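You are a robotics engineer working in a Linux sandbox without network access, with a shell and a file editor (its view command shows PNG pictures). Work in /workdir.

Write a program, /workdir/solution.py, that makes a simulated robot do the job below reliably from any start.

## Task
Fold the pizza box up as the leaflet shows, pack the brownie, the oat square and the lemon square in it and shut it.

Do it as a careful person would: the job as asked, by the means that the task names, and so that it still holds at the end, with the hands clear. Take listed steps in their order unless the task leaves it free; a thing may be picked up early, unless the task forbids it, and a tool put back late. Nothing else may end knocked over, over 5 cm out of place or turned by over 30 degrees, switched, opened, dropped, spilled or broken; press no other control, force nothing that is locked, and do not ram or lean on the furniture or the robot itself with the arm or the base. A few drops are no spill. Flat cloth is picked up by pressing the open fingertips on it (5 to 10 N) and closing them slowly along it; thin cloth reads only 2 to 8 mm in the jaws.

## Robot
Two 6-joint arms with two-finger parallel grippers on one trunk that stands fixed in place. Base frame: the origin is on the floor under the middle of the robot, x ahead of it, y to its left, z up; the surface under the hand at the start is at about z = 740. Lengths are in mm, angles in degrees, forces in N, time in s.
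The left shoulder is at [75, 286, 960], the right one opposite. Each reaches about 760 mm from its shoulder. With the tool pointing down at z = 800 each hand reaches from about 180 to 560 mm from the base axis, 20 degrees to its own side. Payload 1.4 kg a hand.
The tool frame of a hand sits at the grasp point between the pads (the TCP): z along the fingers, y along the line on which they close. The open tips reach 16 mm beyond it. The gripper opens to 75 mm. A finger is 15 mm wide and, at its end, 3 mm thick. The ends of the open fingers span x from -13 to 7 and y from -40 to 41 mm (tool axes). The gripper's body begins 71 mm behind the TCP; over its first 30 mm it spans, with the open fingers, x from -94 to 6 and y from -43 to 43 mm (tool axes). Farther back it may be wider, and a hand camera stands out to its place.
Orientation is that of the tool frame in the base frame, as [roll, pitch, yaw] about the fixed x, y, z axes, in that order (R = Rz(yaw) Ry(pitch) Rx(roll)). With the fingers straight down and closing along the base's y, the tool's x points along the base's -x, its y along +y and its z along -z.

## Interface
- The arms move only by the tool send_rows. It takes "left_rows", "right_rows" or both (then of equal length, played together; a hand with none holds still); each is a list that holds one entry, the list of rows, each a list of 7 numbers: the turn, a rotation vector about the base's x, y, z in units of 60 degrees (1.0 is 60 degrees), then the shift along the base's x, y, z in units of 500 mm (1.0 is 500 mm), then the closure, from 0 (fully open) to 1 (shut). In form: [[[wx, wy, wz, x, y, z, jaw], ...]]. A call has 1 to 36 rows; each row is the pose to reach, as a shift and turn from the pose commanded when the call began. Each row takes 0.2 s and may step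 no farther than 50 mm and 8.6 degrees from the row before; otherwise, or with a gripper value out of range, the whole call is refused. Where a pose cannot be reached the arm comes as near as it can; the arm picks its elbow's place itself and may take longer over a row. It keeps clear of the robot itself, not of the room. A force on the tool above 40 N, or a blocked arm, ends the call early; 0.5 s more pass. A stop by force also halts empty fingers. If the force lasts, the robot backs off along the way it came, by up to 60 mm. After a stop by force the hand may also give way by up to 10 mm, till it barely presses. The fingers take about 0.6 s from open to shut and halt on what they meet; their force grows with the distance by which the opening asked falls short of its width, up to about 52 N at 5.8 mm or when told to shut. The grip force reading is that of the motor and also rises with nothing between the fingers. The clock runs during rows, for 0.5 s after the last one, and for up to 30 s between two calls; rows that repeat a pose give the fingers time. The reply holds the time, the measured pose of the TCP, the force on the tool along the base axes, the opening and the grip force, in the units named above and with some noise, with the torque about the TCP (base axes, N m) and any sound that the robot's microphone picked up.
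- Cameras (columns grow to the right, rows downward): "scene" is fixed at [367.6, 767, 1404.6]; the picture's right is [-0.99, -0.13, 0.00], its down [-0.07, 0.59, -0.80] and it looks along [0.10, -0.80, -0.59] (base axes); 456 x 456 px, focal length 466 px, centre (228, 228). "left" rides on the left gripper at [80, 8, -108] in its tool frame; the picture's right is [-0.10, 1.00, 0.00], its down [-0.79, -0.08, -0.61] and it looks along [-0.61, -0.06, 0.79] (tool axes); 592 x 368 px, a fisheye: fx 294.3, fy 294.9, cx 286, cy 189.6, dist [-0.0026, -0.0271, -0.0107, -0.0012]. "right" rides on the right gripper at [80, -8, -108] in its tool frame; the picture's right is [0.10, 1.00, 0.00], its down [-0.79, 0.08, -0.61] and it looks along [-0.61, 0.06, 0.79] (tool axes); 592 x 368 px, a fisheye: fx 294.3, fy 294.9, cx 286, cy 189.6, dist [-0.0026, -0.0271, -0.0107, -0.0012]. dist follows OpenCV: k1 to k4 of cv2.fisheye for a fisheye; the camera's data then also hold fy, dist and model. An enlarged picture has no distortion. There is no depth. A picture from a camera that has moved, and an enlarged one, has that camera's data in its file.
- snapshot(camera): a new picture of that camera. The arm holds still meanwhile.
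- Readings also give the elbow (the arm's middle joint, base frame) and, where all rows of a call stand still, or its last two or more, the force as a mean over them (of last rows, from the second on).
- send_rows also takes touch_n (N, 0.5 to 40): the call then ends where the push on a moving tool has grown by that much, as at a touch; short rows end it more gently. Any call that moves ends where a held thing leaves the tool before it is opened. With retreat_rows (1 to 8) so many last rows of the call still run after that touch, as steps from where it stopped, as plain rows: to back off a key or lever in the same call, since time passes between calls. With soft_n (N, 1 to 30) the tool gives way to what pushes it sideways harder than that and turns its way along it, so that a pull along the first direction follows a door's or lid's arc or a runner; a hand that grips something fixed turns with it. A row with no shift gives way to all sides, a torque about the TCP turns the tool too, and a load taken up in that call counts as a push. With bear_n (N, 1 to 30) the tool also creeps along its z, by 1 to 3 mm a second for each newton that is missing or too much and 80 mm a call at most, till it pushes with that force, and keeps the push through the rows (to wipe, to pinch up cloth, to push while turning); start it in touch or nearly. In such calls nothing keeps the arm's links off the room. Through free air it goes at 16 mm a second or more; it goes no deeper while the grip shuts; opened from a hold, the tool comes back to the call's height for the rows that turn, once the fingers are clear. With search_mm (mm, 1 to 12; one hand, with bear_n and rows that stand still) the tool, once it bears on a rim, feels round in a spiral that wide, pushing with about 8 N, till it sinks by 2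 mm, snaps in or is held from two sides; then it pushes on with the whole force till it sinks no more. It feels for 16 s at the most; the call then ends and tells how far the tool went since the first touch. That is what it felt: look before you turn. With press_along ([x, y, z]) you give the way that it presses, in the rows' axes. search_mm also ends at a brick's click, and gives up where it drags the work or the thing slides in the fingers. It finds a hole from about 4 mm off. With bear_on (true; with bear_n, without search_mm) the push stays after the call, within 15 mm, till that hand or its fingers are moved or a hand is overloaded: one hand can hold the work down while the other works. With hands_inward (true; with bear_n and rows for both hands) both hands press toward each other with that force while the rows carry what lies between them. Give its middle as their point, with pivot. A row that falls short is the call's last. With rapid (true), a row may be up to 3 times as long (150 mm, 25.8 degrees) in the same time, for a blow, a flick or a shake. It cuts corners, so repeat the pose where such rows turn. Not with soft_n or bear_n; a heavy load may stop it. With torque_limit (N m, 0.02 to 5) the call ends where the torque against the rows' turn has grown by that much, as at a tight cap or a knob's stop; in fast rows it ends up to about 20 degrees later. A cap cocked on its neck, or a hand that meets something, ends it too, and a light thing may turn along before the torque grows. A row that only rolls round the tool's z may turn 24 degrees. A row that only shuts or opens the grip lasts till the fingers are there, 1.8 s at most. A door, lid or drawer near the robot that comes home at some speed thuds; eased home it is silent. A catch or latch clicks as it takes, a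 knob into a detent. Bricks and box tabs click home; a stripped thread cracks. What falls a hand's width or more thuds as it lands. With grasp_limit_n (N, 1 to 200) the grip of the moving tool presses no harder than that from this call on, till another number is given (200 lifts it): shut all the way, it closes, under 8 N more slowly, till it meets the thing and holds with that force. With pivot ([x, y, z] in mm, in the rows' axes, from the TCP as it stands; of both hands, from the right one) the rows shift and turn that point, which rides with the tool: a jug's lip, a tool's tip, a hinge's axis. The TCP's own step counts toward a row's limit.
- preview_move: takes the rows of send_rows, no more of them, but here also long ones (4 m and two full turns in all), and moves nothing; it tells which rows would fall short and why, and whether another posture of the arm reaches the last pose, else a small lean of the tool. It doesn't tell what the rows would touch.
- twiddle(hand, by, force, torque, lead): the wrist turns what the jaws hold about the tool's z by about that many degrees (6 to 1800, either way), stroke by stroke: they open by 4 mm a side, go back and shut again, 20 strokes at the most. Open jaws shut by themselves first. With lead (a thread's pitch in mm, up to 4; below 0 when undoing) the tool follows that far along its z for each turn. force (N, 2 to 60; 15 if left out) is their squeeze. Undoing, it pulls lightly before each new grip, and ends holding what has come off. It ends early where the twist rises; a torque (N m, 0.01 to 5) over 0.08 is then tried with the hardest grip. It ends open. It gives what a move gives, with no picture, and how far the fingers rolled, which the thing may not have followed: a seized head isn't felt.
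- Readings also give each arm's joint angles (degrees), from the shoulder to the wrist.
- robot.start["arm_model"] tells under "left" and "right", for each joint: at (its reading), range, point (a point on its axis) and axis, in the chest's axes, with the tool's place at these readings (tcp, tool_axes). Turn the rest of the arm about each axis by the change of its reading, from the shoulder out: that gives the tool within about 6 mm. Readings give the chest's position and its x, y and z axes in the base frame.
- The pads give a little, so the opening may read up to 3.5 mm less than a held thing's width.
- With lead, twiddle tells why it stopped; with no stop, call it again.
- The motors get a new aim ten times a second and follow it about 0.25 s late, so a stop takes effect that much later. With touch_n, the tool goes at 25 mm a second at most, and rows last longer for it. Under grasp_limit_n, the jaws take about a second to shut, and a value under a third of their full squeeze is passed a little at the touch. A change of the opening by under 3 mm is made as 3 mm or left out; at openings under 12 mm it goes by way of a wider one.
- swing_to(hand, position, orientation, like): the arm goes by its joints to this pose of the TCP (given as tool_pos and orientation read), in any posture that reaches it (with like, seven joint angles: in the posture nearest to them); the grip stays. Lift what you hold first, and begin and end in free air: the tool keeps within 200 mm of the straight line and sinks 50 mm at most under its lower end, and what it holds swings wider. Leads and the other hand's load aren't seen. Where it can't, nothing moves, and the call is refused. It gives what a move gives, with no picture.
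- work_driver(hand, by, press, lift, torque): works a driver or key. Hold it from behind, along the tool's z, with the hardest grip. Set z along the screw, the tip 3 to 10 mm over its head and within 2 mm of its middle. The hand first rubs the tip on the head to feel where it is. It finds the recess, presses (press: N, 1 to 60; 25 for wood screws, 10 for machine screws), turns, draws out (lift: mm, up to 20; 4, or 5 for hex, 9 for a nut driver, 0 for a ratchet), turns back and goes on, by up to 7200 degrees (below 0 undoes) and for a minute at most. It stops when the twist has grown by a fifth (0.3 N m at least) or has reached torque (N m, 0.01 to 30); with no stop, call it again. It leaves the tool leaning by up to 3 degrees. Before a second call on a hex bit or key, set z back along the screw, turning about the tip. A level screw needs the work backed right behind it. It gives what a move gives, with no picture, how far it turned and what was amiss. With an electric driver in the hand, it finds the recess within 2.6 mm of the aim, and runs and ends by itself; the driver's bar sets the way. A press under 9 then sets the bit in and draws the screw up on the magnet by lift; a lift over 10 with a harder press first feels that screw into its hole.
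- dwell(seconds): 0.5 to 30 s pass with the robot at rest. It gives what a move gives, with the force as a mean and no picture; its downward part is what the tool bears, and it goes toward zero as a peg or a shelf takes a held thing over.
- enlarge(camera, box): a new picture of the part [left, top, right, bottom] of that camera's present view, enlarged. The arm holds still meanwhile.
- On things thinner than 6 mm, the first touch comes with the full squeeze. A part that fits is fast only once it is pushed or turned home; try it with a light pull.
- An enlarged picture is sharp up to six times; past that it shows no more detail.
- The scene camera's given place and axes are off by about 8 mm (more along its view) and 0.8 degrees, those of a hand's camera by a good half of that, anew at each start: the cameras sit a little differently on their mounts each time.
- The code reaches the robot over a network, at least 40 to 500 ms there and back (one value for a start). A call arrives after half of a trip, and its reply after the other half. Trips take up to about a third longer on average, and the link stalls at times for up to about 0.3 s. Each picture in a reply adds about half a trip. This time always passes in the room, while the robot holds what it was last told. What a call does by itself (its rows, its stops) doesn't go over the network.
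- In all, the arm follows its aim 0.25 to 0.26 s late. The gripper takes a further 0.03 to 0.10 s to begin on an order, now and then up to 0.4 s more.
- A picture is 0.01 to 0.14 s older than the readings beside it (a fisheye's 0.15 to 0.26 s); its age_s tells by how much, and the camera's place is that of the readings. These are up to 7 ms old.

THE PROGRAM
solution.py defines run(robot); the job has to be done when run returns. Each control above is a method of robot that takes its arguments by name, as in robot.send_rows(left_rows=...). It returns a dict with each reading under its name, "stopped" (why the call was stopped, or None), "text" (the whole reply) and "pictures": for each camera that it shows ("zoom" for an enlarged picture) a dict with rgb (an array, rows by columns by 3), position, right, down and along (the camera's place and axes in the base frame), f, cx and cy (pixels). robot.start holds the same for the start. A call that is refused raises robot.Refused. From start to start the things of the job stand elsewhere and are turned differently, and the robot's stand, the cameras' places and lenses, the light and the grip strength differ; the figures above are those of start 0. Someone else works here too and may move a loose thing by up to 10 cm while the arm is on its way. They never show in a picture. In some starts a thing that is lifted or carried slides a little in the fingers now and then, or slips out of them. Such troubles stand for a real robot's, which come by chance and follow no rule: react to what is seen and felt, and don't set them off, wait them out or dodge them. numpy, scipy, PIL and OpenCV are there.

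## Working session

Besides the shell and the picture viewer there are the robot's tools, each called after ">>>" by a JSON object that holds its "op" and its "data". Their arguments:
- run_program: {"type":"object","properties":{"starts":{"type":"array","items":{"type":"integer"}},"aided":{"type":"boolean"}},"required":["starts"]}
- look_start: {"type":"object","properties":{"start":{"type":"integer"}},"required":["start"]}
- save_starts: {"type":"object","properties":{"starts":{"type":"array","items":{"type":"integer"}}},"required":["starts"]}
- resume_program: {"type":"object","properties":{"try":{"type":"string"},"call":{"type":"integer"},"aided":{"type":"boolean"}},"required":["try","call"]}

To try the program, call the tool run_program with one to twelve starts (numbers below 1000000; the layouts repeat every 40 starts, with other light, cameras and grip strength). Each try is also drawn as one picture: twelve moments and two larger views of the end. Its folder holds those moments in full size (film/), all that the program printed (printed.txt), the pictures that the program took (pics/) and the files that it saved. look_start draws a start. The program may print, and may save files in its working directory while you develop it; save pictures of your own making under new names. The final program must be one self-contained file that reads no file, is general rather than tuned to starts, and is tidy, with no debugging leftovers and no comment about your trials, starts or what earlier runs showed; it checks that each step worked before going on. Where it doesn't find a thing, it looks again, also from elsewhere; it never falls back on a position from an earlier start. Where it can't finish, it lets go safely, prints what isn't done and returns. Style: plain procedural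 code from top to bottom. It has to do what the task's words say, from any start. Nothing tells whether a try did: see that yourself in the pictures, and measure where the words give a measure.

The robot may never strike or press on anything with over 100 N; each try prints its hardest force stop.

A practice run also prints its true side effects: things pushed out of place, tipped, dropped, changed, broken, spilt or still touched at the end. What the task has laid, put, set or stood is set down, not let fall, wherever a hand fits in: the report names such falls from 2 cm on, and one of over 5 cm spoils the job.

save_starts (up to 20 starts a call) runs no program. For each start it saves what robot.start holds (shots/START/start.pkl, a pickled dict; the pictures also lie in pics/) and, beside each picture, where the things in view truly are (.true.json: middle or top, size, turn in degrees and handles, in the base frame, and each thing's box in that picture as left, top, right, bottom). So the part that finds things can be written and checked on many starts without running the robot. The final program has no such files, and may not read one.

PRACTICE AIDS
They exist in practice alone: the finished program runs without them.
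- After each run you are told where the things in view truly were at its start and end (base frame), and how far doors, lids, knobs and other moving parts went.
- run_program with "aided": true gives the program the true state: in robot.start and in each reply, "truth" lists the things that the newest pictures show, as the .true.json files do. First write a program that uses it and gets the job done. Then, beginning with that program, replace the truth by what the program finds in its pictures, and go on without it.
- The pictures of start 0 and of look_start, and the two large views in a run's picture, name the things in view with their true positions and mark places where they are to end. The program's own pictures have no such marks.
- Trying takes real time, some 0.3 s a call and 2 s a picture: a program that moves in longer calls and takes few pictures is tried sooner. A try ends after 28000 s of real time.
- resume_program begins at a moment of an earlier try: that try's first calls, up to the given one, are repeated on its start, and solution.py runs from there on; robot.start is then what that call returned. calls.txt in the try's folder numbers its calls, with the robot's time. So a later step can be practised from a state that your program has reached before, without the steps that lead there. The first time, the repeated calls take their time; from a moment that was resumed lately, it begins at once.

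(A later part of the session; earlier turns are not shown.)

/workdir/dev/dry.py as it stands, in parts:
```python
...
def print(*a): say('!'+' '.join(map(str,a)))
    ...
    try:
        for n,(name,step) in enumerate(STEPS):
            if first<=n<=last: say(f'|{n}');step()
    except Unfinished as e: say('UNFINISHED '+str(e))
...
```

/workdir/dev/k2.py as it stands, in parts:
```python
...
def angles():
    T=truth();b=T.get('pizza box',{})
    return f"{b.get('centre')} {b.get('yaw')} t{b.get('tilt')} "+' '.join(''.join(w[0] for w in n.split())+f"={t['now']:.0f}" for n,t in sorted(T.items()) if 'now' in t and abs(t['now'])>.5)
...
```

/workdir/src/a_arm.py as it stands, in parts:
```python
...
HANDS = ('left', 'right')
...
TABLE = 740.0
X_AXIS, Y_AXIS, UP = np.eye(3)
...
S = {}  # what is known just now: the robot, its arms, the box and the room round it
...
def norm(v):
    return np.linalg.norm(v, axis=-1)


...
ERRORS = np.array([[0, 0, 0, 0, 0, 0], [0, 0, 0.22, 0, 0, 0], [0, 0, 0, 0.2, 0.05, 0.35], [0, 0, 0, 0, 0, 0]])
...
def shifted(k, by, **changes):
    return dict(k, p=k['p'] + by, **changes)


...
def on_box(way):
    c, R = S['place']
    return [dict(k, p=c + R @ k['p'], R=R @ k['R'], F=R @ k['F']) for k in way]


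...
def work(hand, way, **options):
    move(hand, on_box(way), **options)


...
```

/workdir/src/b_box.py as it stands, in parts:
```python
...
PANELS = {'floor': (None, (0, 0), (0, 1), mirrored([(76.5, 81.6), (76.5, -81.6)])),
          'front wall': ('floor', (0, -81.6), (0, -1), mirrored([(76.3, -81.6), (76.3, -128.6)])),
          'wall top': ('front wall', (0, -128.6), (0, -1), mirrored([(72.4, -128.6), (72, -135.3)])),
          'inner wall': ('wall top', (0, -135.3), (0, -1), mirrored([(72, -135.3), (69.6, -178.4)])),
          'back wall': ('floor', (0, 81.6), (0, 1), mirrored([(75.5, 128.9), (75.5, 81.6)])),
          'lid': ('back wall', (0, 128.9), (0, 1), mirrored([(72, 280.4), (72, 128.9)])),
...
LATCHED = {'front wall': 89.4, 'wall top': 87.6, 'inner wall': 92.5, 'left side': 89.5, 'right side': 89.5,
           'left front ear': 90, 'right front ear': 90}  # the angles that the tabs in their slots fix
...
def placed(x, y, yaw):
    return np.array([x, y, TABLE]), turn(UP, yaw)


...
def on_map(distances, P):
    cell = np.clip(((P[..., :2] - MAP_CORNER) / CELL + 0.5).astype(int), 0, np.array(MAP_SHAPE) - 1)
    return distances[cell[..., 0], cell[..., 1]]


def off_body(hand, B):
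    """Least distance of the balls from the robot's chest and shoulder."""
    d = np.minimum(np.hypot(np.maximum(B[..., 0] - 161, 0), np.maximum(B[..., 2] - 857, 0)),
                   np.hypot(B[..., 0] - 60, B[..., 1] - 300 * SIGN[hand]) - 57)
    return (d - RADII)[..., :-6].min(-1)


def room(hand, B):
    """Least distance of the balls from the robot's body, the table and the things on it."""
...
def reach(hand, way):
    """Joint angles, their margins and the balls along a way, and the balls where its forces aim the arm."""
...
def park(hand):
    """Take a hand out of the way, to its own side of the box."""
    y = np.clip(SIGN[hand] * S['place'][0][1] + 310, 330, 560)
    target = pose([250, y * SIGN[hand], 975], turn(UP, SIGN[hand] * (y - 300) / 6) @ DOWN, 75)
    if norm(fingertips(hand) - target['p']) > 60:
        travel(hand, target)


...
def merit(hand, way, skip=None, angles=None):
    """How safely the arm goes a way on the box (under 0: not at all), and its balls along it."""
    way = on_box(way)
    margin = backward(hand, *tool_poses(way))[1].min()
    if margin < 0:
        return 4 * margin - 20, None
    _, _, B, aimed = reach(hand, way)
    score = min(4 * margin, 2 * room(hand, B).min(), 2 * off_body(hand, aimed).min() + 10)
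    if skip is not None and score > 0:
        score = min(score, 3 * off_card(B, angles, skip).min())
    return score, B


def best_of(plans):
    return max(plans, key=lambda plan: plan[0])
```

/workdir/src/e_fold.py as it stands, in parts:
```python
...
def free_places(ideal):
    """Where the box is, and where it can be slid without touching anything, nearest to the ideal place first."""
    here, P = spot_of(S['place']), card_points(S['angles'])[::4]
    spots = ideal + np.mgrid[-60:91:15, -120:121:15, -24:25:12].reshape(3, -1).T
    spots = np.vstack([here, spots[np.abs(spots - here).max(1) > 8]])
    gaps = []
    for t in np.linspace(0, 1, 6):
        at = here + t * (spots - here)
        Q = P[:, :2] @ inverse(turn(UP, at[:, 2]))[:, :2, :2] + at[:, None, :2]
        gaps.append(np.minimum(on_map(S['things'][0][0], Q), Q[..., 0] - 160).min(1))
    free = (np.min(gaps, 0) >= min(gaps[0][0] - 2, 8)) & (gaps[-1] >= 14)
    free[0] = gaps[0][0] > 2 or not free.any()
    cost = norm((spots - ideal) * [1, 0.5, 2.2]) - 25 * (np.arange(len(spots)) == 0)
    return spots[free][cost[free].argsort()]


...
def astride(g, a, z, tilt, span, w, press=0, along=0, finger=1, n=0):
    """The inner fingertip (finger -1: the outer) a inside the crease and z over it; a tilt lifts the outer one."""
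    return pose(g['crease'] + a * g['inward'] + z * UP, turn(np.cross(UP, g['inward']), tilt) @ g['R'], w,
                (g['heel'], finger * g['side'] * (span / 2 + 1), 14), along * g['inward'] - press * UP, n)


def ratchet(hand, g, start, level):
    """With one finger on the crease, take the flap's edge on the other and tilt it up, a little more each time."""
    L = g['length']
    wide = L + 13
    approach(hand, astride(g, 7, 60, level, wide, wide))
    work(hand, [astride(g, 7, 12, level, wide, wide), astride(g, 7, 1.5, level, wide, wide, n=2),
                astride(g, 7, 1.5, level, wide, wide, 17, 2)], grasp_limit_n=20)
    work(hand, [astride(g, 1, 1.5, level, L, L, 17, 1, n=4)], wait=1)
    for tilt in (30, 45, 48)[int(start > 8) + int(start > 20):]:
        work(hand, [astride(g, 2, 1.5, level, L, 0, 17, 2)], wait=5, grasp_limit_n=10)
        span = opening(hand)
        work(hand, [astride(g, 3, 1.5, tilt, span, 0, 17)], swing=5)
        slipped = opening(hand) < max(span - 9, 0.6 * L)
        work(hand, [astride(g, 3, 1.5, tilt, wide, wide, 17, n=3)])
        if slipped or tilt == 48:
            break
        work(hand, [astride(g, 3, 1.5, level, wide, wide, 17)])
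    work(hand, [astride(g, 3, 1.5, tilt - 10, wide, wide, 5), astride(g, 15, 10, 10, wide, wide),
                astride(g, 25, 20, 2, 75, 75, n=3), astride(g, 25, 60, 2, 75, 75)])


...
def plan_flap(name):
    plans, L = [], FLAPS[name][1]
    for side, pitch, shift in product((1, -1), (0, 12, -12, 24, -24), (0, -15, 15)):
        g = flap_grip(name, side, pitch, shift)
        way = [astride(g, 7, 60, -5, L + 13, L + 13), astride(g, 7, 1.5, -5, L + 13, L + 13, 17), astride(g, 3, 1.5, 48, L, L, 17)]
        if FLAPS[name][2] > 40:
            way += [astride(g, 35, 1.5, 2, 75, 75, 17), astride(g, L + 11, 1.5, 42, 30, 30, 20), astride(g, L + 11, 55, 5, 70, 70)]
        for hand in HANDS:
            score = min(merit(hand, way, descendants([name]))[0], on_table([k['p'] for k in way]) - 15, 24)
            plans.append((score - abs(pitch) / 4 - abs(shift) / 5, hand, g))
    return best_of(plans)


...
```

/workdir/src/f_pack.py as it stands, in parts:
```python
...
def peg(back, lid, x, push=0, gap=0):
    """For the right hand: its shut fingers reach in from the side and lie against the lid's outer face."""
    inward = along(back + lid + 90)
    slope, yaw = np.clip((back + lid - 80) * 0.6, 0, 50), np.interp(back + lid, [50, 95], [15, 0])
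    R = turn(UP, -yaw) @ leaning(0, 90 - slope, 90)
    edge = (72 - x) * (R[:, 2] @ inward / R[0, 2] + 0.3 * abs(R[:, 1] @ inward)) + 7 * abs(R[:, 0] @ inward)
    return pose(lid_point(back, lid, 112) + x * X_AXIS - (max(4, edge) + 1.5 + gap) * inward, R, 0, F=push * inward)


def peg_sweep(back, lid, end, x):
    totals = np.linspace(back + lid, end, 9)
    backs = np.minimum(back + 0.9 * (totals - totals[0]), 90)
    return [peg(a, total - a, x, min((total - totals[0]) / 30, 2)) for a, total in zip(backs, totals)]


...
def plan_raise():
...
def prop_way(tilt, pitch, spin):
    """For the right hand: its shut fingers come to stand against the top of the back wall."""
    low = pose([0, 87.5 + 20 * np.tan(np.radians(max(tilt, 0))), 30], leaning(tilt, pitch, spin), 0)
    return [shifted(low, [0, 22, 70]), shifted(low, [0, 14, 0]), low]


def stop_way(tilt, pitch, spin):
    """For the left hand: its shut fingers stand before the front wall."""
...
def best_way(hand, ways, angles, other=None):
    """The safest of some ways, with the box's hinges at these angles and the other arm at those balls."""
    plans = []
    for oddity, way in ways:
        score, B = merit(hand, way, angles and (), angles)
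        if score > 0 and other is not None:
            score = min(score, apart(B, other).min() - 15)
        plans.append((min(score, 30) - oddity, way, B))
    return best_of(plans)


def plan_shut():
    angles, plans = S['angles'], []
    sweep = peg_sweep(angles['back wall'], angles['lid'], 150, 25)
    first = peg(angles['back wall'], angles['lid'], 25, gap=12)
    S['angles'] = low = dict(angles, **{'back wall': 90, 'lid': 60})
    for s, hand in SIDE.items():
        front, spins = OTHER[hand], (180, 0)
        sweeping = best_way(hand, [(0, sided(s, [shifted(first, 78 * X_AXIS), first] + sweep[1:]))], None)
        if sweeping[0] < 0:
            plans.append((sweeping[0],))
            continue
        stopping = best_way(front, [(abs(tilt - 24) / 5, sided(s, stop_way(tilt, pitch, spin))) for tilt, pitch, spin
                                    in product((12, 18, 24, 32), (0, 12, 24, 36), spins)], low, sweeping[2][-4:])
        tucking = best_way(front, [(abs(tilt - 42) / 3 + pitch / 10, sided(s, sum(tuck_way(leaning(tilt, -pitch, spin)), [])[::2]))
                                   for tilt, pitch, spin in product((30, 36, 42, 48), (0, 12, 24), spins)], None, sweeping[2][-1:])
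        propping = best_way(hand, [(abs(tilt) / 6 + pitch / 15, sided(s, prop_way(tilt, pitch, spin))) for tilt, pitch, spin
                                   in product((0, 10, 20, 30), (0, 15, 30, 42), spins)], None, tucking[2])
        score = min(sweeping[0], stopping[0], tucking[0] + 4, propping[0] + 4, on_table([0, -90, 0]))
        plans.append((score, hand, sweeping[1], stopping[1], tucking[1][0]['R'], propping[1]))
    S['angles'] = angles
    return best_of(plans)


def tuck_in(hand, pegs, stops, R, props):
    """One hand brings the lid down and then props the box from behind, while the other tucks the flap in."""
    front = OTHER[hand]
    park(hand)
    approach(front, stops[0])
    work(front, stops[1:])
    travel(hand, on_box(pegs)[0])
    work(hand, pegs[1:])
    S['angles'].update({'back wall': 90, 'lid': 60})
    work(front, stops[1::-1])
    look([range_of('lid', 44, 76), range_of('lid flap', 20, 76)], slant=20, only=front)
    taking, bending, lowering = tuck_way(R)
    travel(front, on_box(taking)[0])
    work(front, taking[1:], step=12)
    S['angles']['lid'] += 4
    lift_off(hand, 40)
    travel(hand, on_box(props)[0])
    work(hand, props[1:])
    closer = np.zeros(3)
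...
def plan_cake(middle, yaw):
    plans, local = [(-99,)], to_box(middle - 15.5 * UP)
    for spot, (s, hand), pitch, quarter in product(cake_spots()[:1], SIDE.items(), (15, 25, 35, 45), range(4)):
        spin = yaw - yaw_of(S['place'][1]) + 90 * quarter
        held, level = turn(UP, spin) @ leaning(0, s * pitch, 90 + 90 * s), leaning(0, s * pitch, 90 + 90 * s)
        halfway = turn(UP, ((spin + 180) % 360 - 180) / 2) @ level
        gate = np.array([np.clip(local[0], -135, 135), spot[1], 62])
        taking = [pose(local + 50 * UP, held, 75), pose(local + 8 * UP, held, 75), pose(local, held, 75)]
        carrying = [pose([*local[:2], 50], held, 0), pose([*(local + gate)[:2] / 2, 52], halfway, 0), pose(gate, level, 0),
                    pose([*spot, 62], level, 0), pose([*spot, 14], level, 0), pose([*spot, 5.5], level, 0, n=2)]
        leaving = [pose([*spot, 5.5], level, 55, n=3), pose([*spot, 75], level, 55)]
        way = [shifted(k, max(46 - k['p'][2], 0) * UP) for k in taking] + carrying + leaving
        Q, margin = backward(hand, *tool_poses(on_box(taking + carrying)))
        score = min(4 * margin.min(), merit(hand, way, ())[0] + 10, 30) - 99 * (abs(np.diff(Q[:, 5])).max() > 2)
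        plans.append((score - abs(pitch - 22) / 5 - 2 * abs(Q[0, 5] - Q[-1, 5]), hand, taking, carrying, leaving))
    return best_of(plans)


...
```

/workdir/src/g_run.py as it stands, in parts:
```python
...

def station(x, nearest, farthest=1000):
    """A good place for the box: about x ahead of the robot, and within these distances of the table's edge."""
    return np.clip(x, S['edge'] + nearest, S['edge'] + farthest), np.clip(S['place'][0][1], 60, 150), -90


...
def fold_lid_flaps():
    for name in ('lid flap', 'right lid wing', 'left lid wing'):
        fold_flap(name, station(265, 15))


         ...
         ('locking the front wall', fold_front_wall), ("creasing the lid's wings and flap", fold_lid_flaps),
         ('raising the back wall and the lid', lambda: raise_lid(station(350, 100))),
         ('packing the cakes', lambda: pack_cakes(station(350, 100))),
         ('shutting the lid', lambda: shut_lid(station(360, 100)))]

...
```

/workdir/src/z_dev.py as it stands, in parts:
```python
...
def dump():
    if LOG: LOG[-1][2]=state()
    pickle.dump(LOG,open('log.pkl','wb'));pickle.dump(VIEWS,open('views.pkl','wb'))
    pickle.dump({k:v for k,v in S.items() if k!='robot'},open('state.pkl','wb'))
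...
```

```bash
cd /workdir && cat > dev/env.py <<'E'
import pickle,glob,sys,time,numpy as np
exec(''.join(open(f).read() for f in sorted(glob.glob('/workdir/src/[a-y]_*.py'))))
np.set_printoptions(precision=1,suppress=True,linewidth=170)
fm=lambda v:','.join(f'{x:.0f}' for x in v)
def ab(n): return ''.join(w[0] for w in n.split())
def rundir(n): return sorted(glob.glob('/workdir/runs/%s*'%n))[-1]
def loadrun(n): return pickle.load(open(rundir(n)+'/log.pkl','rb'))
E
python3 tmp/t10.py; echo; time dev/dry.py -v 34
```

```text
4 0.27 339 345 [389. 445.] 128.0 ; 5 0.46 389 295 None 181.0 ; 9 0.42 289 445 [339.0, 445.0, 790.0] 247.0 ; 10 0.6 339 395 None 219.0 ; 13 0.57 289 445 None 319.0 ; 15 0.04 339 245 [339.0, 295.0, 790.0] 159.0 ; 16 0.12 389 195 [339.0, 345.0, 790.0] 67.0 ; 19 0.3 289 295 None 188.0 ; 22 0.61 289 395 None 388.0 ; 23 0.39 389 345 None 175.0 ; 25 0.44 339 345 None 267.0 ; 26 0.5 439 295 [439. 345.] 227.0 ; 27 0.73 289 445 None 275.0 ; 28 0.35 289 395 None 186.0 ; 29 0.11 439 245 None 150.0 ; 30 0.69 289 345 None 297.0 ; 34 0.49 389 345 None 246.0 ; 35 0.73 289 345 None 265.0 ; 36 0.18 339 195 [339. 445.] -35.0 ; 37 0.58 289 245 [289. 295.] 157.0 ; 
[34] 347,99,-90 e225 |1 drag>400,99,-90 flap('left side',):l21/n2 flap('left side',):l21/n1 flap('left side',):l21/n1 flap('left side',):l21/n1 flap('right side',):l24/n1 flap('right side',):l24/n1 flap('right side',):l24/n1 flap('right side',):l24/n1 |2 ear(-1, -1):l23/n1 ear(1, -1):r34/n1 ear(-1, 1):l35/n1 ear(1, 1):r16/n1 |3 tip:l30/n1 roll:r30/n1 |4 drag>280,99,-78 flap('lid flap',):l18/n19 drag>265,99,-90 flap('right lid wing',):l18/n2 flap('right lid wing',):l18/n1 flap('right lid wing',):l18/n1 flap('right lid wing',):l18/n1 flap('left lid wing',):l18/n1 flap('left lid wing',):l18/n1 flap('left lid wing',):l18/n1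 flap('left lid wing',):l18/n1 |5 drag>350,99,-90 raise:r17/n2 |6 cake:r8/n1 ?pack_cakes.carry_cake:r room-6 apart438 ?pack_cakes.carry_cake:r room-6 apart461 cake:r22/n1 ?pack_cakes.carry_cake:r room-6 apart517 ?pack_cakes.carry_cake:r room-6 apart518 cake:r19/n1 ?pack_cakes.carry_cake:r room-6 apart531 ?pack_cakes.carry_cake:r room-6 apart531 |7 drag>375,84,-102 shut:r-8/n120 press:l30/n1 t935 cpu31
real	0m31.652s
user	0m30.836s
sys	0m0.760s
```

```bash
cd /workdir && python3 - <<'E'
import pickle
L=pickle.load(open('tmp/lay.pkl','rb'))
for s,T in L.items():
    c=T['carbon cartridge']['centre'];y=T['pizza box']['centre'][1]
    if not 205<c[1]-y<290: c[1]=[v for v in range(195,600,50) if 209<v-y<290][0]
pickle.dump(L,open('tmp/lay.pkl','wb'))
E
cat > tmp/t_map.py <<'E'
exec(open('/workdir/dev/env.py').read())
S.update(errors={h:ERRORS for h in HANDS},things=[],edge=100,angles={n:0 for n in PANELS})
A=S['angles'];A.update({n:87 for n in PANELS if 'ear' in n});A.update(LATCHED)
mode=sys.argv[1]
if mode=='tuck':
  for y in(0,50,100,150,200,250):
    o=''
    for x in(250,265,280,300,320):
        S['place']=placed(x,y,-90);p=plan_flap('lid flap');o+=f' {p[1][0]}{p[0]:3.0f}'
    print(y,o)
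else:
  A.update({'lid flap':37,'left lid wing':93,'right lid wing':93,'back wall':44,'lid':6})
  old=best_way;R=[]
  def best_way(*a):
    p=old(*a);R.append(p[0]);return p
  for y in(0,50,100,150,200):
    o=''
    for x in(330,360,390,420):
        S['place']=placed(x,y,float(sys.argv[2]));R.clear();p=plan_shut();o+=' |'+fm(R).ljust(30)
    print(y,o)
E
python3 tmp/t_map.py tuck; python3 tmp/t_map.py shut -90
```

```text
0  r-11 l-52 l-81 l-120 l-158
50  l -8 l-31 l-60 l-99 l-139
100  l 11 l -8 l-48 l-87 l-127
150  l 18 l -6 l-42 l-81 l-121
200  l 21 l  1 l-45 l-85 l-124
250  l 24 l -2 l-52 l-91 l-131
0  |30,-12,-3,29,30,-12,-3,29      |30,-9,25,29,30,-9,25,29        |30,1,28,28,30,2,28,28          |27,1,28,27,27,2,28,27         
50  |30,-12,-3,29,30,-12,-3,28      |29,-9,25,29,30,-9,25,28        |28,1,28,29,30,2,28,27          |27,1,28,29,8,2,28,26          
100  |10,-12,-3,29,30,-12,-2,28      |11,-8,25,29,30,-9,13,27        |11,1,28,30,30,2,20,27          |11,1,28,29,-39                
150  |-283,30,-12,-4,27              |-302,30,-14,-5,26              |-304,0,2,3,26                  |-140,-73                      
200  |-294,30,-10,-26,26             |-303,9,-3,-21,18               |-304,-62                       |-328,-114                     
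```

```bash
cd /workdir && python3 - <<'E'
p='src/f_pack.py';s=open(p).read()
s=s.replace("""    sweep = peg_sweep(angles['back wall'], angles['lid'], 150, 25)
    first = peg(angles['back wall'], angles['lid'], 25, gap=12)
    S['angles'] = low = dict(angles, **{'back wall': 90, 'lid': 60})
""","""    sweep = peg_sweep(angles['back wall'], angles['lid'], 132, 25) + [peg(90, lid, 25, 2) for lid in (48, 54, 60)]
    sweep = [dict(k, F=k['F'] - 0.5 * norm(k['F']) * UP) for k in sweep]
    first = peg(angles['back wall'], angles['lid'], 25, gap=12)
    S['angles'] = dict(angles, **{'back wall': 90, 'lid': 60})
    halfway = dict(S['angles'], lid=42)
""")
s=s.replace("spins)], low, sweeping[2][-4:])","spins)], halfway, sweeping[2][-6:-3])")
s=s.replace("""    work(hand, pegs[1:])
    S['angles'].update({'back wall': 90, 'lid': 60})
    work(front, stops[1::-1])
""","""    work(hand, pegs[1:-3])
    work(front, stops[1::-1])
    S['angles'].update({'back wall': 90, 'lid': 42})
    park(front)
    work(hand, pegs[-3:])
    S['angles']['lid'] = 60
""")
open(p,'w').write(s)
p='src/e_fold.py';s=open(p).read()
s=s.replace("Q[..., 0] - 160)","Q[..., 0] - 136)")
s=s.replace("(0, -15, 15)):\n        g = flap_grip","(0, -15, 15)):\n        g = flap_grip")
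s=s.replace("astride(g, 7, 60, level, wide, wide))","astride(g, 7, 60, 6, wide, wide))").replace("way = [astride(g, 7, 60, -5, L + 13, L + 13), ","way = [astride(g, 7, 60, 6, L + 13, L + 13), ")
open(p,'w').write(s)
p='src/g_run.py';s=open(p).read()
s=s.replace("""def station(x, nearest, farthest=1000):""","""def station(x, nearest, farthest=1000, sideways=(60, 150)):""").replace("np.clip(S['place'][0][1], 60, 150), -90","np.clip(S['place'][0][1], *sideways), -90")
s=s.replace("station(265, 15)","station(255, -20, sideways=(130, 250))").replace("station(360, 100)","station(370, 100, sideways=(40, 90))")
open(p,'w').write(s)
E
python3 tmp/t_map.py tuck; python3 tmp/t_map.py shut -90
```

```text
0  l -8 l-45 l-74 l-113 l-152
50  l  1 l-11 l-53 l-93 l-132
100  l 18 l -8 l-40 l-80 l-120
150  l 21 l  6 l-35 l-75 l-115
200  l 24 l 13 l-37 l-77 l-117
250  l 24 l 12 l-38 l-78 l-118
0  |30,-12,-3,29,30,-12,-3,29      |30,2,25,29,30,2,25,29          |30,3,28,28,30,4,28,28          |27,3,28,27,27,4,28,27         
50  |30,-12,-3,29,30,-12,-3,28      |30,3,25,29,30,-0,25,28         |30,3,28,29,30,4,28,27          |29,3,28,29,8,4,28,26          
100  |7,-12,-3,29,30,-12,-2,28       |7,3,25,29,30,-1,13,27          |7,3,28,30,30,4,20,27           |7,3,28,29,-39                 
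150  |-283,30,-12,-4,27              |-285,30,-1,-5,26               |-264,0,4,3,26                  |-255,-73                      
200  |-299,30,-10,-26,26             |-301,9,-2,-21,18               |-302,-62                       |-328,-114                     
```

```bash
cd /workdir && sed -i 's/merit(hand, way, angles and (), angles)/merit(hand, way, angles and LATCHED, angles)/' src/f_pack.py && python3 tmp/t_map.py shut -90 && (dev/dry.py $(seq 0 2 18) > tmp/d0.txt & dev/dry.py $(seq 1 2 19) > tmp/d1.txt; wait) ; cat tmp/d0.txt tmp/d1.txt | sed 's/?pack_cakes.carry_cake:r room-[0-9]* apart[0-9]* //g' | cut -c1-700
```

```text
0  |30,-1,-3,29,30,-1,-3,29        |30,29,25,29,30,29,25,29        |30,30,28,28,30,30,28,28        |27,30,28,27,27,30,28,27       
50  |30,-1,-3,29,30,-1,-3,28        |30,29,25,29,30,29,25,28        |30,30,28,29,30,30,28,27        |29,30,28,29,8,30,28,26        
100  |7,-1,-3,29,30,-1,-2,28         |7,29,25,29,30,29,13,27         |7,30,28,30,30,30,20,27         |7,30,28,29,-39                
150  |-283,30,1,-4,27                |-285,30,29,-5,26               |-264,0,30,3,26                 |-255,-73                      
200  |-299,30,1,-26,26               |-301,9,14,-21,18               |-302,-62                       |-328,-114                     
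[0] 409,74,-52 e275 |1 drag>415,74,-90 |2 |3 |4 drag>335,102,-90 drag>255,130,-90 |5 drag>390,130,-90 raise:r13/n6 |6 cake:r8/n1 |7 t940 cpu16
[2] 385,136,-58 e225 |1 drag>400,136,-90 |2 |3 |4 drag>255,136,-90 |5 drag>365,166,-90 raise:r15/n15 |6 cake:r6/n60 |7 drag>370,105,-90 t940 cpu15
[4] 369,217,-87 e225 |1 drag>400,150,-90 |2 |3 |4 drag>255,150,-90 |5 drag>335,210,-90 raise:r11/n57 |6 cake:r6/n4 drag>350,150,-90 |7 drag>370,90,-90 t960 cpu14
[6] 326,218,-101 e125 |1 drag>360,195,-90 drag>345,195,-90 |2 drag>360,150,-78 ear(-1, -1):l16/n7 |3 drag>390,180,-78 roll:r30/n35 |4 drag>255,180,-90 |5 drag>350,150,-90 |6 cake:r8/n1 |7 drag>400,150,-102 shut:r28/n27 t982 cpu36
[8] 405,111,-84 e225 |1 |2 |3 |4 drag>255,130,-90 |5 drag>365,190,-90 raise:r8/n64 |6 cake:r6/n60 ?pack_cakes.carry_cake:l room-6 apart111 ?pack_cakes.carry_cake:l room-6 apart121 ?pack_cakes.carry_cake:l room-0 apart109 |7 drag>370,90,-90 t925 cpu20
[10] 360,176,-114 e175 |1 drag>400,150,-90 |2 |3 |4 drag>255,150,-90 |5 drag>350,150,-90 |6 cake:l8/n1 ?pack_cakes.carry_cake:l room-6 apart101 ?pack_cakes.carry_cake:l room-6 apart116 |7 drag>370,90,-90 t947 cpu16
[12] 458,67,-74 e175 |1 drag>400,67,-90 |2 |3 |4 drag>255,130,-90 drag>255,115,-90 |5 drag>350,115,-90 |6 cake:r8/n1 |7 ?tuck_in.squeeze:l room-2 apart64 ?shut_lid.tuck_in:l room-2 apart150 t934 cpu13
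[14] 330,206,-62 e175 |1 drag>400,180,-90 |2 |3 |4 drag>255,180,-90 |5 drag>350,180,-90 raise:r15/n7 |6 cake:l9/n1 ?pack_cakes.carry_cake:l room-6 apart217 ?pack_cakes.carry_cake:l room-6 apart226 cake:r8/n1 |7 drag>385,135,-90 shut:r11/n5 t938 cpu9
[16] 381,128,-97 e175 |1 |2 |3 drag>400,128,-90 |4 drag>255,130,-90 |5 drag>350,130,-90 |6 cake:r8/n1 ?pack_cakes.carry_cake:l room-6 apart33 ?pack_cakes.carry_cake:l room-6 apart50 |7 drag>370,90,-90 t934 cpu10
[18] 446,228,-88 e275 |1 drag>415,195,-90 |2 drag>415,150,-90 drag>415,165,-90 |3 |4 drag>255,180,-90 |5 drag>375,165,-90 raise:r8/n61 |6 cake:r6/n1 |7 drag>390,180,-102 shut:r22/n42 t961 cpu11
[1] 383,165,-89 e225 |1 |2 |3 roll:r7/n1 |4 drag>255,165,-90 |5 drag>350,195,-90 raise:r19/n18 |6 cake:r8/n60 |7 drag>370,90,-90 t918 cpu21
[3] 342,179,-86 e175 |1 drag>385,195,-90 |2 drag>400,180,-90 drag>415,180,-90 |3 |4 drag>255,210,-90 |5 drag>365,195,-90 raise:r7/n61 |6 cake:l7/n1 ?pack_cakes.carry_cake:l room-6 apart289 ?pack_cakes.carry_cake:l room-6 apart291 |7 drag>385,195,-102 shut:r23/n59 ?tuck_in.squeeze:l room46 apart-7 ?tuck_in.squeeze:r room43 apart-1 ?tuck_in.squeeze:l room46 apart-7 ?tuck_in.squeeze:r room43 apart-1 ?tuck_in.squeeze:l room46 apart-7 ?tuck_in.squeeze:r room43 apart-1 ?tuck_in.squeeze:l room45 apart-6 ?tuck_in.squeeze:r room43 apart-1 ?tuck_in.squeeze:l room42 apart6 ?tuck_in.squeeze:r room43 apart10 t977 cpu19
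[5] 356,114,-95 e225 |1 drag>400,114,-90 |2 |3 |4 drag>255,130,-90 |5 drag>350,160,-90 raise:r12/n8 |6 cake:r8/n1 |7 drag>370,90,-90 t947 cpu19
[7] 330,112,-57 e175 |1 drag>400,112,-90 |2 |3 |4 drag>255,130,-90 |5 drag>350,130,-90 |6 cake:r9/n1 |7 drag>370,90,-90 t945 cpu18
[9] 440,198,-76 e175 |1 drag>400,195,-90 |2 drag>400,150,-90 drag>400,165,-90 |3 |4 drag>255,180,-90 flap('right lid wing',):l7/n1 flap('right lid wing',):l7/n1 flap('right lid wing',):l7/n1 flap('right lid wing',):l7/n1 |5 drag>350,150,-90 |6 cake:r8/n1 ?pack_cakes.carry_cake:l room-6 apart108 ?pack_cakes.carry_cake:l room-6 apart123 |7 drag>385,180,-102 shut:r12/n40 ?tuck_in.squeeze:l room62 apart-7 ?tuck_in.squeeze:r room37 apart-3 ?tuck_in.squeeze:l room62 apart-7 ?tuck_in.squeeze:r room37 apart-3 ?tuck_in.squeeze:l room62 apart-7 ?tuck_in.squeeze:r room37 apart-3 ?tuck_in.squeeze:l room50 apart-5 ?tuck_in.squeeze:r room37 apart-3 ?tuck_in.squeeze:l room51 apart7 ?tuck_in.squeeze:r room3
[11] 385,216,-100 e175 |1 drag>400,180,-90 |2 |3 |4 drag>255,180,-90 |5 drag>350,180,-90 raise:r15/n6 |6 cake:r7/n60 |7 drag>385,135,-90 shut:r11/n5 t931 cpu21
[13] 309,126,-96 e125 |1 drag>360,126,-90 |2 |3 drag>390,126,-90 roll:r19/n25 |4 drag>255,130,-90 |5 drag>350,130,-90 |6 cake:r9/n1 |7 drag>370,90,-90 t966 cpu22
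[15] 402,86,-104 e175 |1 drag>400,86,-90 |2 |3 |4 drag>255,130,-90 drag>255,115,-90 |5 drag>350,115,-90 |6 cake:r8/n1 |7 ?tuck_in.squeeze:l room-2 apart64 ?shut_lid.tuck_in:l room-2 apart150 ?go_and_see.travel:l room-0 apart274 t929 cpu10
[17] 313,240,-108 e125 |1 drag>345,150,-90 |2 drag>345,150,-78 ear(-1, -1):l20/n8 |3 drag>375,150,-66 roll:r30/n50 |4 drag>255,150,-90 |5 drag>350,195,-90 raise:r16/n12 |6 cake:r6/n60 |7 drag>370,90,-90 t980 cpu25
[19] 318,107,-108 e125 |1 drag>360,107,-90 |2 |3 drag>390,137,-90 roll:r19/n42 |4 drag>255,137,-90 |5 drag>350,122,-90 |6 cake:r8/n1 ?pack_cakes.carry_cake:l room-6 apart192 ?pack_cakes.carry_cake:l room-6 apart223 ?pack_cakes.carry_cake:l room-1 apart204 |7 drag>370,90,-90 t953 cpu24
```

```bash
cd /workdir && python3 - <<'E'
p='src/e_fold.py';s=open(p).read()
s=s.replace("""        gaps.append(np.minimum(on_map(S['things'][0][0], Q), Q[..., 0] - 136).min(1))""","""        gaps.append(np.min([Q[..., 0] - 136] + [on_map(distances, Q) + 99 * (TABLE + P[:, 2] > top + 8)
                                                for distances, top in S['things']], (0, 2)))""")
open(p,'w').write(s)
p='src/b_box.py';s=open(p).read()
s=s.replace("""    \"\"\"How safely the arm goes a way on the box (under 0: not at all), and its balls along it.\"\"\"""","""    \"\"\"How safely the arm goes a way on the box (under 0: not at all), and its balls on it, as reached and as aimed.\"\"\"""")
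s=s.replace("""    return score, B


def best_of""","""    return score, np.stack([B, aimed], 1)


def best_of""")
open(p,'w').write(s)
p='src/f_pack.py';s=open(p).read()
s=s.replace("    return [shifted(low, [0, 22, 70]), shifted(low, [0, 14, 0]), low]\n\n\ndef stop_way","    return [shifted(low, [0, 22, 70]), shifted(low, [0, 14, 0]), low, dict(low, F=-16 * Y_AXIS)]\n\n\ndef stop_way")
s=s.replace("tucking[1][0]['R'], propping[1]))","tucking[1][0]['R'], propping[1][:3]))")
s=s.replace("""        way = [shifted(k, max(46 - k['p'][2], 0) * UP) for k in taking] + carrying + leaving
""","""        way = [shifted(k, 20 * UP) for k in taking] + [shifted(k, 8 * UP) for k in carrying + leaving]
""").replace("merit(hand, way, ())[0] + 10, 30)","merit(hand, way, ())[0], 30)")
open(p,'w').write(s)
E
cat > tmp/t_r.py <<'E'
import sys
sys.argv=['x','5-5','8'];src=open('/workdir/dev/dry.py').read();exec(src[:src.index('    try:\n        for n,(name')])
old=merit
def merit(h,way,*a):
    r=old(h,way,*a);w=on_box(way);Q,m,B,A=reach(h,w)
    if m.min()>0: sys.stdout.write(f"{h} m{fm(m)} room{fm(room(h,B))} body{fm(off_body(h,A))}\n")
    return r
for y in(130,):
    S['place']=placed(350,y,-90);sys.stdout.write(str(plan_raise()[:2])+'\n')
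E
python3 tmp/t_r.py
```

```text
right m27,21,28,28,28,26,25,27,31,36 room3,3,24,43,60,74,92,109,122,131 body257,253,248,236,220,202,185,168,148,128
left m18,18,18,3,18,18 room60,39,39,22,39,39 body60,65,65,21,58,65
right m27,21,28,28,28,26,25,27,31,36 room3,3,24,43,60,74,92,109,122,131 body257,253,248,236,220,202,185,168,148,128
left m12,12,12,4,12,12 room57,55,55,19,55,55 body57,65,65,18,58,65
(np.float64(5.573817120098738), 'right')
```

```bash
cd /workdir && python3 - <<'E'
p='src/f_pack.py';s=open(p).read()
s=s.replace("slope, yaw = np.clip((back + lid - 80) * 0.6, 0, 50), np.interp(back + lid, [50, 95], [15, 0])","slope, yaw = np.interp(back + lid, [40, 80, 163], [10, 0, 50]), np.interp(back + lid, [50, 95], [15, 0])")
open(p,'w').write(s)
p='src/g_run.py';s=open(p).read()
s=s.replace("station(350, 100)","station(365, 100)")
open(p,'w').write(s)
E
(dev/dry.py 5-9 $(seq 0 2 39) > tmp/d0.txt & dev/dry.py 5-9 $(seq 1 2 39) > tmp/d1.txt; wait) ; cat tmp/d0.txt tmp/d1.txt | sed 's/?pack_cakes.carry_cake:. room-[0-9]* apart[0-9]* //g' | cut -c1-330
```

```text
[0] 409,74,-52 e275 |5 drag>390,74,-90 raise:r13/n6 |6 cake:r4/n60 cake:r4/n60 cake:r3/n60 |7 t241 cpu9
[2] 385,136,-58 e225 |5 drag>365,136,-90 |6 cake:r4/n60 cake:r1/n60 cake:r4/n60 |7 drag>370,90,-90 ?shut_lid.tuck_in:l room-8 apart152 t252 cpu9
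[4] 369,217,-87 e225 |5 drag>365,150,-90 |6 cake:r5/n60 cake:r2/n60 cake:r5/n60 |7 drag>370,90,-90 ?shut_lid.tuck_in:l room-8 apart152 t249 cpu9
[6] 326,218,-101 e125 |5 drag>350,150,-90 |6 cake:r5/n60 cake:l3/n60 cake:r5/n60 |7 drag>340,165,-90 shut:r-18/n120 ?park.travel:l room-1 apart64 ?shut_lid.tuck_in:l room4 apart4 ?tuck_in.squeeze:l room-0 apart53 ?tuck_in.squeeze:l room-11 apart63 ?shut_lid.tuck_in:l room-15 apart152 ?go_and_see.travel:l room-10 apart289 t250 cp
[8] 405,111,-84 e225 |5 drag>365,111,-90 |6 cake:r5/n60 cake:r5/n60 cake:r5/n60 |7 !Setback: no clear way for the left arm !Setback: no clear way for the left arm ?shut_lid.tuck_in:r room-0 apart80 t254 cpu11
[10] 360,176,-114 e175 |5 drag>365,150,-90 |6 cake:l5/n60 cake:l5/n60 cake:r5/n60 |7 drag>370,90,-90 ?shut_lid.tuck_in:l room-8 apart152 t258 cpu10
[12] 458,67,-74 e175 |5 drag>365,97,-90 raise:r24/n7 |6 cake:r5/n60 cake:r5/n60 cake:r4/n60 |7 !Setback: no clear way for the left arm ?shut_lid.tuck_in:r room-0 apart84 t258 cpu10
[14] 330,206,-62 e175 |5 drag>365,150,-90 |6 cake:r5/n60 cake:r2/n60 cake:r2/n60 |7 drag>340,120,-78 shut:r-16/n120 ?park.travel:l room-2 apart49 ?tuck_in.squeeze:l room-3 apart65 ?shut_lid.tuck_in:l room-4 apart114 ?go_and_see.travel:l room-1 apart254 t247 cpu14
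[16] 381,128,-97 e175 |5 |6 cake:r5/n60 cake:l1/n60 cake:r5/n60 |7 drag>370,90,-90 ?shut_lid.tuck_in:l room-8 apart152 t242 cpu11
[18] 446,228,-88 e275 |5 drag>375,180,-102 raise:r12/n25 |6 cake:r5/n60 cake:r1/n60 cake:r2/n60 |7 drag>360,105,-102 shut:r-23/n120 ?tuck_in.travel:l room8 apart10 ?shut_lid.tuck_in:l room13 apart7 ?tuck_in.squeeze:l room-0 apart56 ?tuck_in.squeeze:l room-11 apart65 ?shut_lid.tuck_in:l room-22 apart152 ?go_and_see.travel:l room-
[20] 339,153,-100 e225 |5 drag>365,150,-90 |6 cake:r-5/n60 cake:r2/n60 cake:r5/n60 |7 drag>370,90,-90 ?shut_lid.tuck_in:l room-8 apart152 t252 cpu9
[22] 295,7,-78 e125 |5 drag>365,60,-102 raise:r27/n20 |6 cake:r4/n60 cake:r4/n60 cake:r4/n60 |7 shut:r6/n2 ?tuck_in.squeeze:l room-6 apart67 ?shut_lid.tuck_in:l room-15 apart152 ?go_and_see.travel:l room-1 apart286 t252 cpu11
[24] 378,63,-122 e125 |5 drag>365,93,-90 raise:r20/n5 |6 cake:r4/n60 cake:r5/n60 cake:r4/n60 |7 !Setback: no clear way for the left arm shut:r6/n1 ?shut_lid.tuck_in:l room-1 apart152 t252 cpu11
[26] 379,68,-85 e275 |5 drag>390,83,-90 raise:r21/n12 |6 cake:r5/n60 cake:r5/n60 cake:r5/n60 |7 t220 cpu7
[28] 328,209,-110 e125 |5 drag>350,150,-90 |6 cake:l5/n60 cake:r2/n60 cake:r4/n60 |7 drag>370,90,-90 ?shut_lid.tuck_in:l room-8 apart152 t258 cpu9
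[30] 335,48,-83 e125 |5 drag>365,90,-90 raise:r16/n6 |6 cake:r5/n60 cake:r5/n60 cake:r5/n60 |7 !Setback: no clear way for the left arm shut:r7/n1 ?shut_lid.tuck_in:l room-1 apart152 t249 cpu11
[32] 380,149,-76 e125 |5 drag>365,149,-90 |6 cake:l5/n60 cake:l4/n60 cake:r5/n60 |7 drag>370,105,-90 ?shut_lid.tuck_in:l room-8 apart152 t250 cpu10
[34] 347,99,-90 e225 |5 |6 cake:r5/n60 cake:r3/n60 cake:r4/n60 |7 shut:r6/n1 ?park.travel:l room-2 apart50 ?tuck_in.squeeze:l room-12 apart66 ?shut_lid.tuck_in:l room-13 apart152 ?go_and_see.travel:l room-12 apart253 t215 cpu8
[36] 371,230,-98 e175 |5 drag>365,150,-90 |6 cake:r4/n60 cake:r4/n60 cake:r5/n60 |7 drag>340,90,-78 shut:r13/n27 ?tuck_in.squeeze:l room-7 apart65 ?shut_lid.tuck_in:l room-6 apart143 ?go_and_see.travel:l room-16 apart244 t247 cpu9
[38] 420,211,-76 e175 |5 drag>365,150,-90 |6 cake:l4/n60 cake:r1/n60 cake:r5/n60 |7 drag>370,105,-90 ?shut_lid.tuck_in:l room-8 apart152 t253 cpu9
[1] 383,165,-89 e225 |5 drag>365,150,-90 |6 cake:r4/n60 cake:r1/n60 cake:r5/n60 |7 drag>370,90,-90 ?shut_lid.tuck_in:l room-8 apart152 t252 cpu8
[3] 342,179,-86 e175 |5 drag>365,165,-90 |6 cake:r4/n60 cake:r1/n60 cake:r4/n60 |7 drag>340,105,-78 shut:r13/n17 ?tuck_in.squeeze:l room-7 apart65 ?shut_lid.tuck_in:l room-6 apart144 ?go_and_see.travel:l room-16 apart261 t252 cpu9
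[5] 356,114,-95 e225 |5 |6 cake:r5/n60 cake:r5/n60 cake:r5/n60 |7 drag>370,90,-90 ?shut_lid.tuck_in:l room-8 apart152 t232 cpu8
[7] 330,112,-57 e175 |5 drag>365,112,-90 |6 cake:r5/n60 cake:r1/n60 cake:r5/n60 |7 !Setback: no clear way for the left arm !Setback: no clear way for the left arm ?shut_lid.tuck_in:r room-0 apart79 t257 cpu12
[9] 440,198,-76 e175 |5 drag>365,150,-90 |6 cake:r4/n60 cake:l4/n60 cake:l4/n60 !Setback: no clear way for the right arm ?park.travel:r room4 apart12 |7 drag>340,120,-78 shut:r-72/n120 ?park.travel:l room-2 apart49 ?tuck_in.squeeze:l room-3 apart65 ?shut_lid.tuck_in:l room-4 apart114 ?go_and_see.travel:l room-1 apart254 t254 cpu
[11] 385,216,-100 e175 |5 drag>365,150,-90 |6 cake:r5/n60 cake:r4/n60 cake:r4/n60 |7 drag>340,90,-78 shut:r13/n31 ?tuck_in.squeeze:l room-7 apart65 ?shut_lid.tuck_in:l room-6 apart143 ?go_and_see.travel:l room-16 apart244 t248 cpu12
[13] 309,126,-96 e125 |5 drag>365,126,-90 |6 cake:l4/n60 cake:r4/n60 cake:r-0/n60 |7 drag>370,90,-90 ?shut_lid.tuck_in:l room-8 apart152 t257 cpu10
[15] 402,86,-104 e175 |5 drag>365,86,-90 |6 cake:r4/n60 cake:r4/n60 cake:r3/n60 |7 shut:r7/n1 !Setback: no clear way for the left arm ?shut_lid.tuck_in:r room-0 apart99 t253 cpu10
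[17] 313,240,-108 e125 |5 drag>350,150,-90 |6 cake:r5/n60 cake:r5/n60 cake:r5/n60 |7 drag>370,90,-90 ?shut_lid.tuck_in:l room-8 apart152 t253 cpu10
[19] 318,107,-108 e125 |5 drag>365,107,-90 |6 cake:r4/n60 cake:r4/n60 cake:r4/n60 |7 !Setback: no clear way for the left arm !Setback: no clear way for the left arm ?tuck_in.squeeze:l room-4 apart67 ?shut_lid.tuck_in:l room-12 apart152 ?go_and_see.travel:l room-1 apart266 t244 cpu14
[21] 422,178,-94 e225 |5 drag>365,150,-90 |6 cake:r4/n60 cake:r1/n60 cake:r5/n60 |7 drag>370,90,-90 ?shut_lid.tuck_in:l room-8 apart152 t252 cpu9
[23] 390,170,-94 e225 |5 drag>365,150,-90 |6 cake:r4/n60 cake:l3/n60 cake:r4/n60 |7 drag>370,90,-90 ?shut_lid.tuck_in:l room-8 apart152 t259 cpu9
[25] 349,78,-112 e175 |5 drag>365,93,-90 |6 cake:r5/n60 cake:r5/n60 cake:r5/n60 |7 !Setback: no clear way for the left arm ?shut_lid.tuck_in:r room-0 apart94 t249 cpu10
[27] 269,170,-92 e125 |5 drag>350,150,-90 |6 cake:r5/n60 cake:r2/n60 cake:r5/n60 |7 drag>340,120,-78 shut:r-23/n120 ?park.travel:l room-2 apart49 ?tuck_in.squeeze:l room-3 apart65 ?shut_lid.tuck_in:l room-4 apart114 ?go_and_see.travel:l room-1 apart254 t252 cpu13
[29] 326,95,-100 e275 |5 drag>390,95,-90 raise:r25/n5 |6 cake:r5/n60 cake:r1/n60 cake:r4/n60 |7 t224 cpu9
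[31] 345,261,-98 e175 |5 drag>365,195,-90 |6 cake:r3/n60 drag>335,150,-102 cake:r-1/n120 cake:r2/n60 |7 drag>340,165,-90 shut:r-29/n120 ?park.travel:l room-1 apart64 ?shut_lid.tuck_in:l room4 apart4 ?tuck_in.squeeze:l room-0 apart53 ?tuck_in.squeeze:l room-11 apart63 ?shut_lid.tuck_in:l room-15 apart152 ?go_and_see.travel:l room
[33] 437,148,-97 e225 |5 drag>365,148,-90 |6 cake:r1/n60 cake:r2/n60 cake:r4/n60 |7 drag>370,90,-90 ?shut_lid.tuck_in:l room-8 apart152 t250 cpu7
[35] 308,80,-92 e125 |5 drag>365,95,-90 |6 cake:l4/n60 cake:r4/n60 cake:r4/n60 |7 !Setback: no clear way for the left arm ?tuck_in.squeeze:l room-4 apart67 ?shut_lid.tuck_in:l room-12 apart152 ?go_and_see.travel:l room-1 apart254 t259 cpu11
[37] 324,88,-127 e125 |5 drag>365,88,-90 |6 cake:r5/n60 cake:r5/n60 cake:r5/n60 |7 !Setback: no clear way for the left arm shut:r7/n1 ?shut_lid.tuck_in:l room-1 apart152 t253 cpu10
[39] 373,243,-79 e175 |5 drag>365,150,-90 |6 cake:r5/n60 cake:l5/n60 cake:r2/n60 |7 drag>370,105,-90 ?shut_lid.tuck_in:l room-8 apart152 t257 cpu10
```

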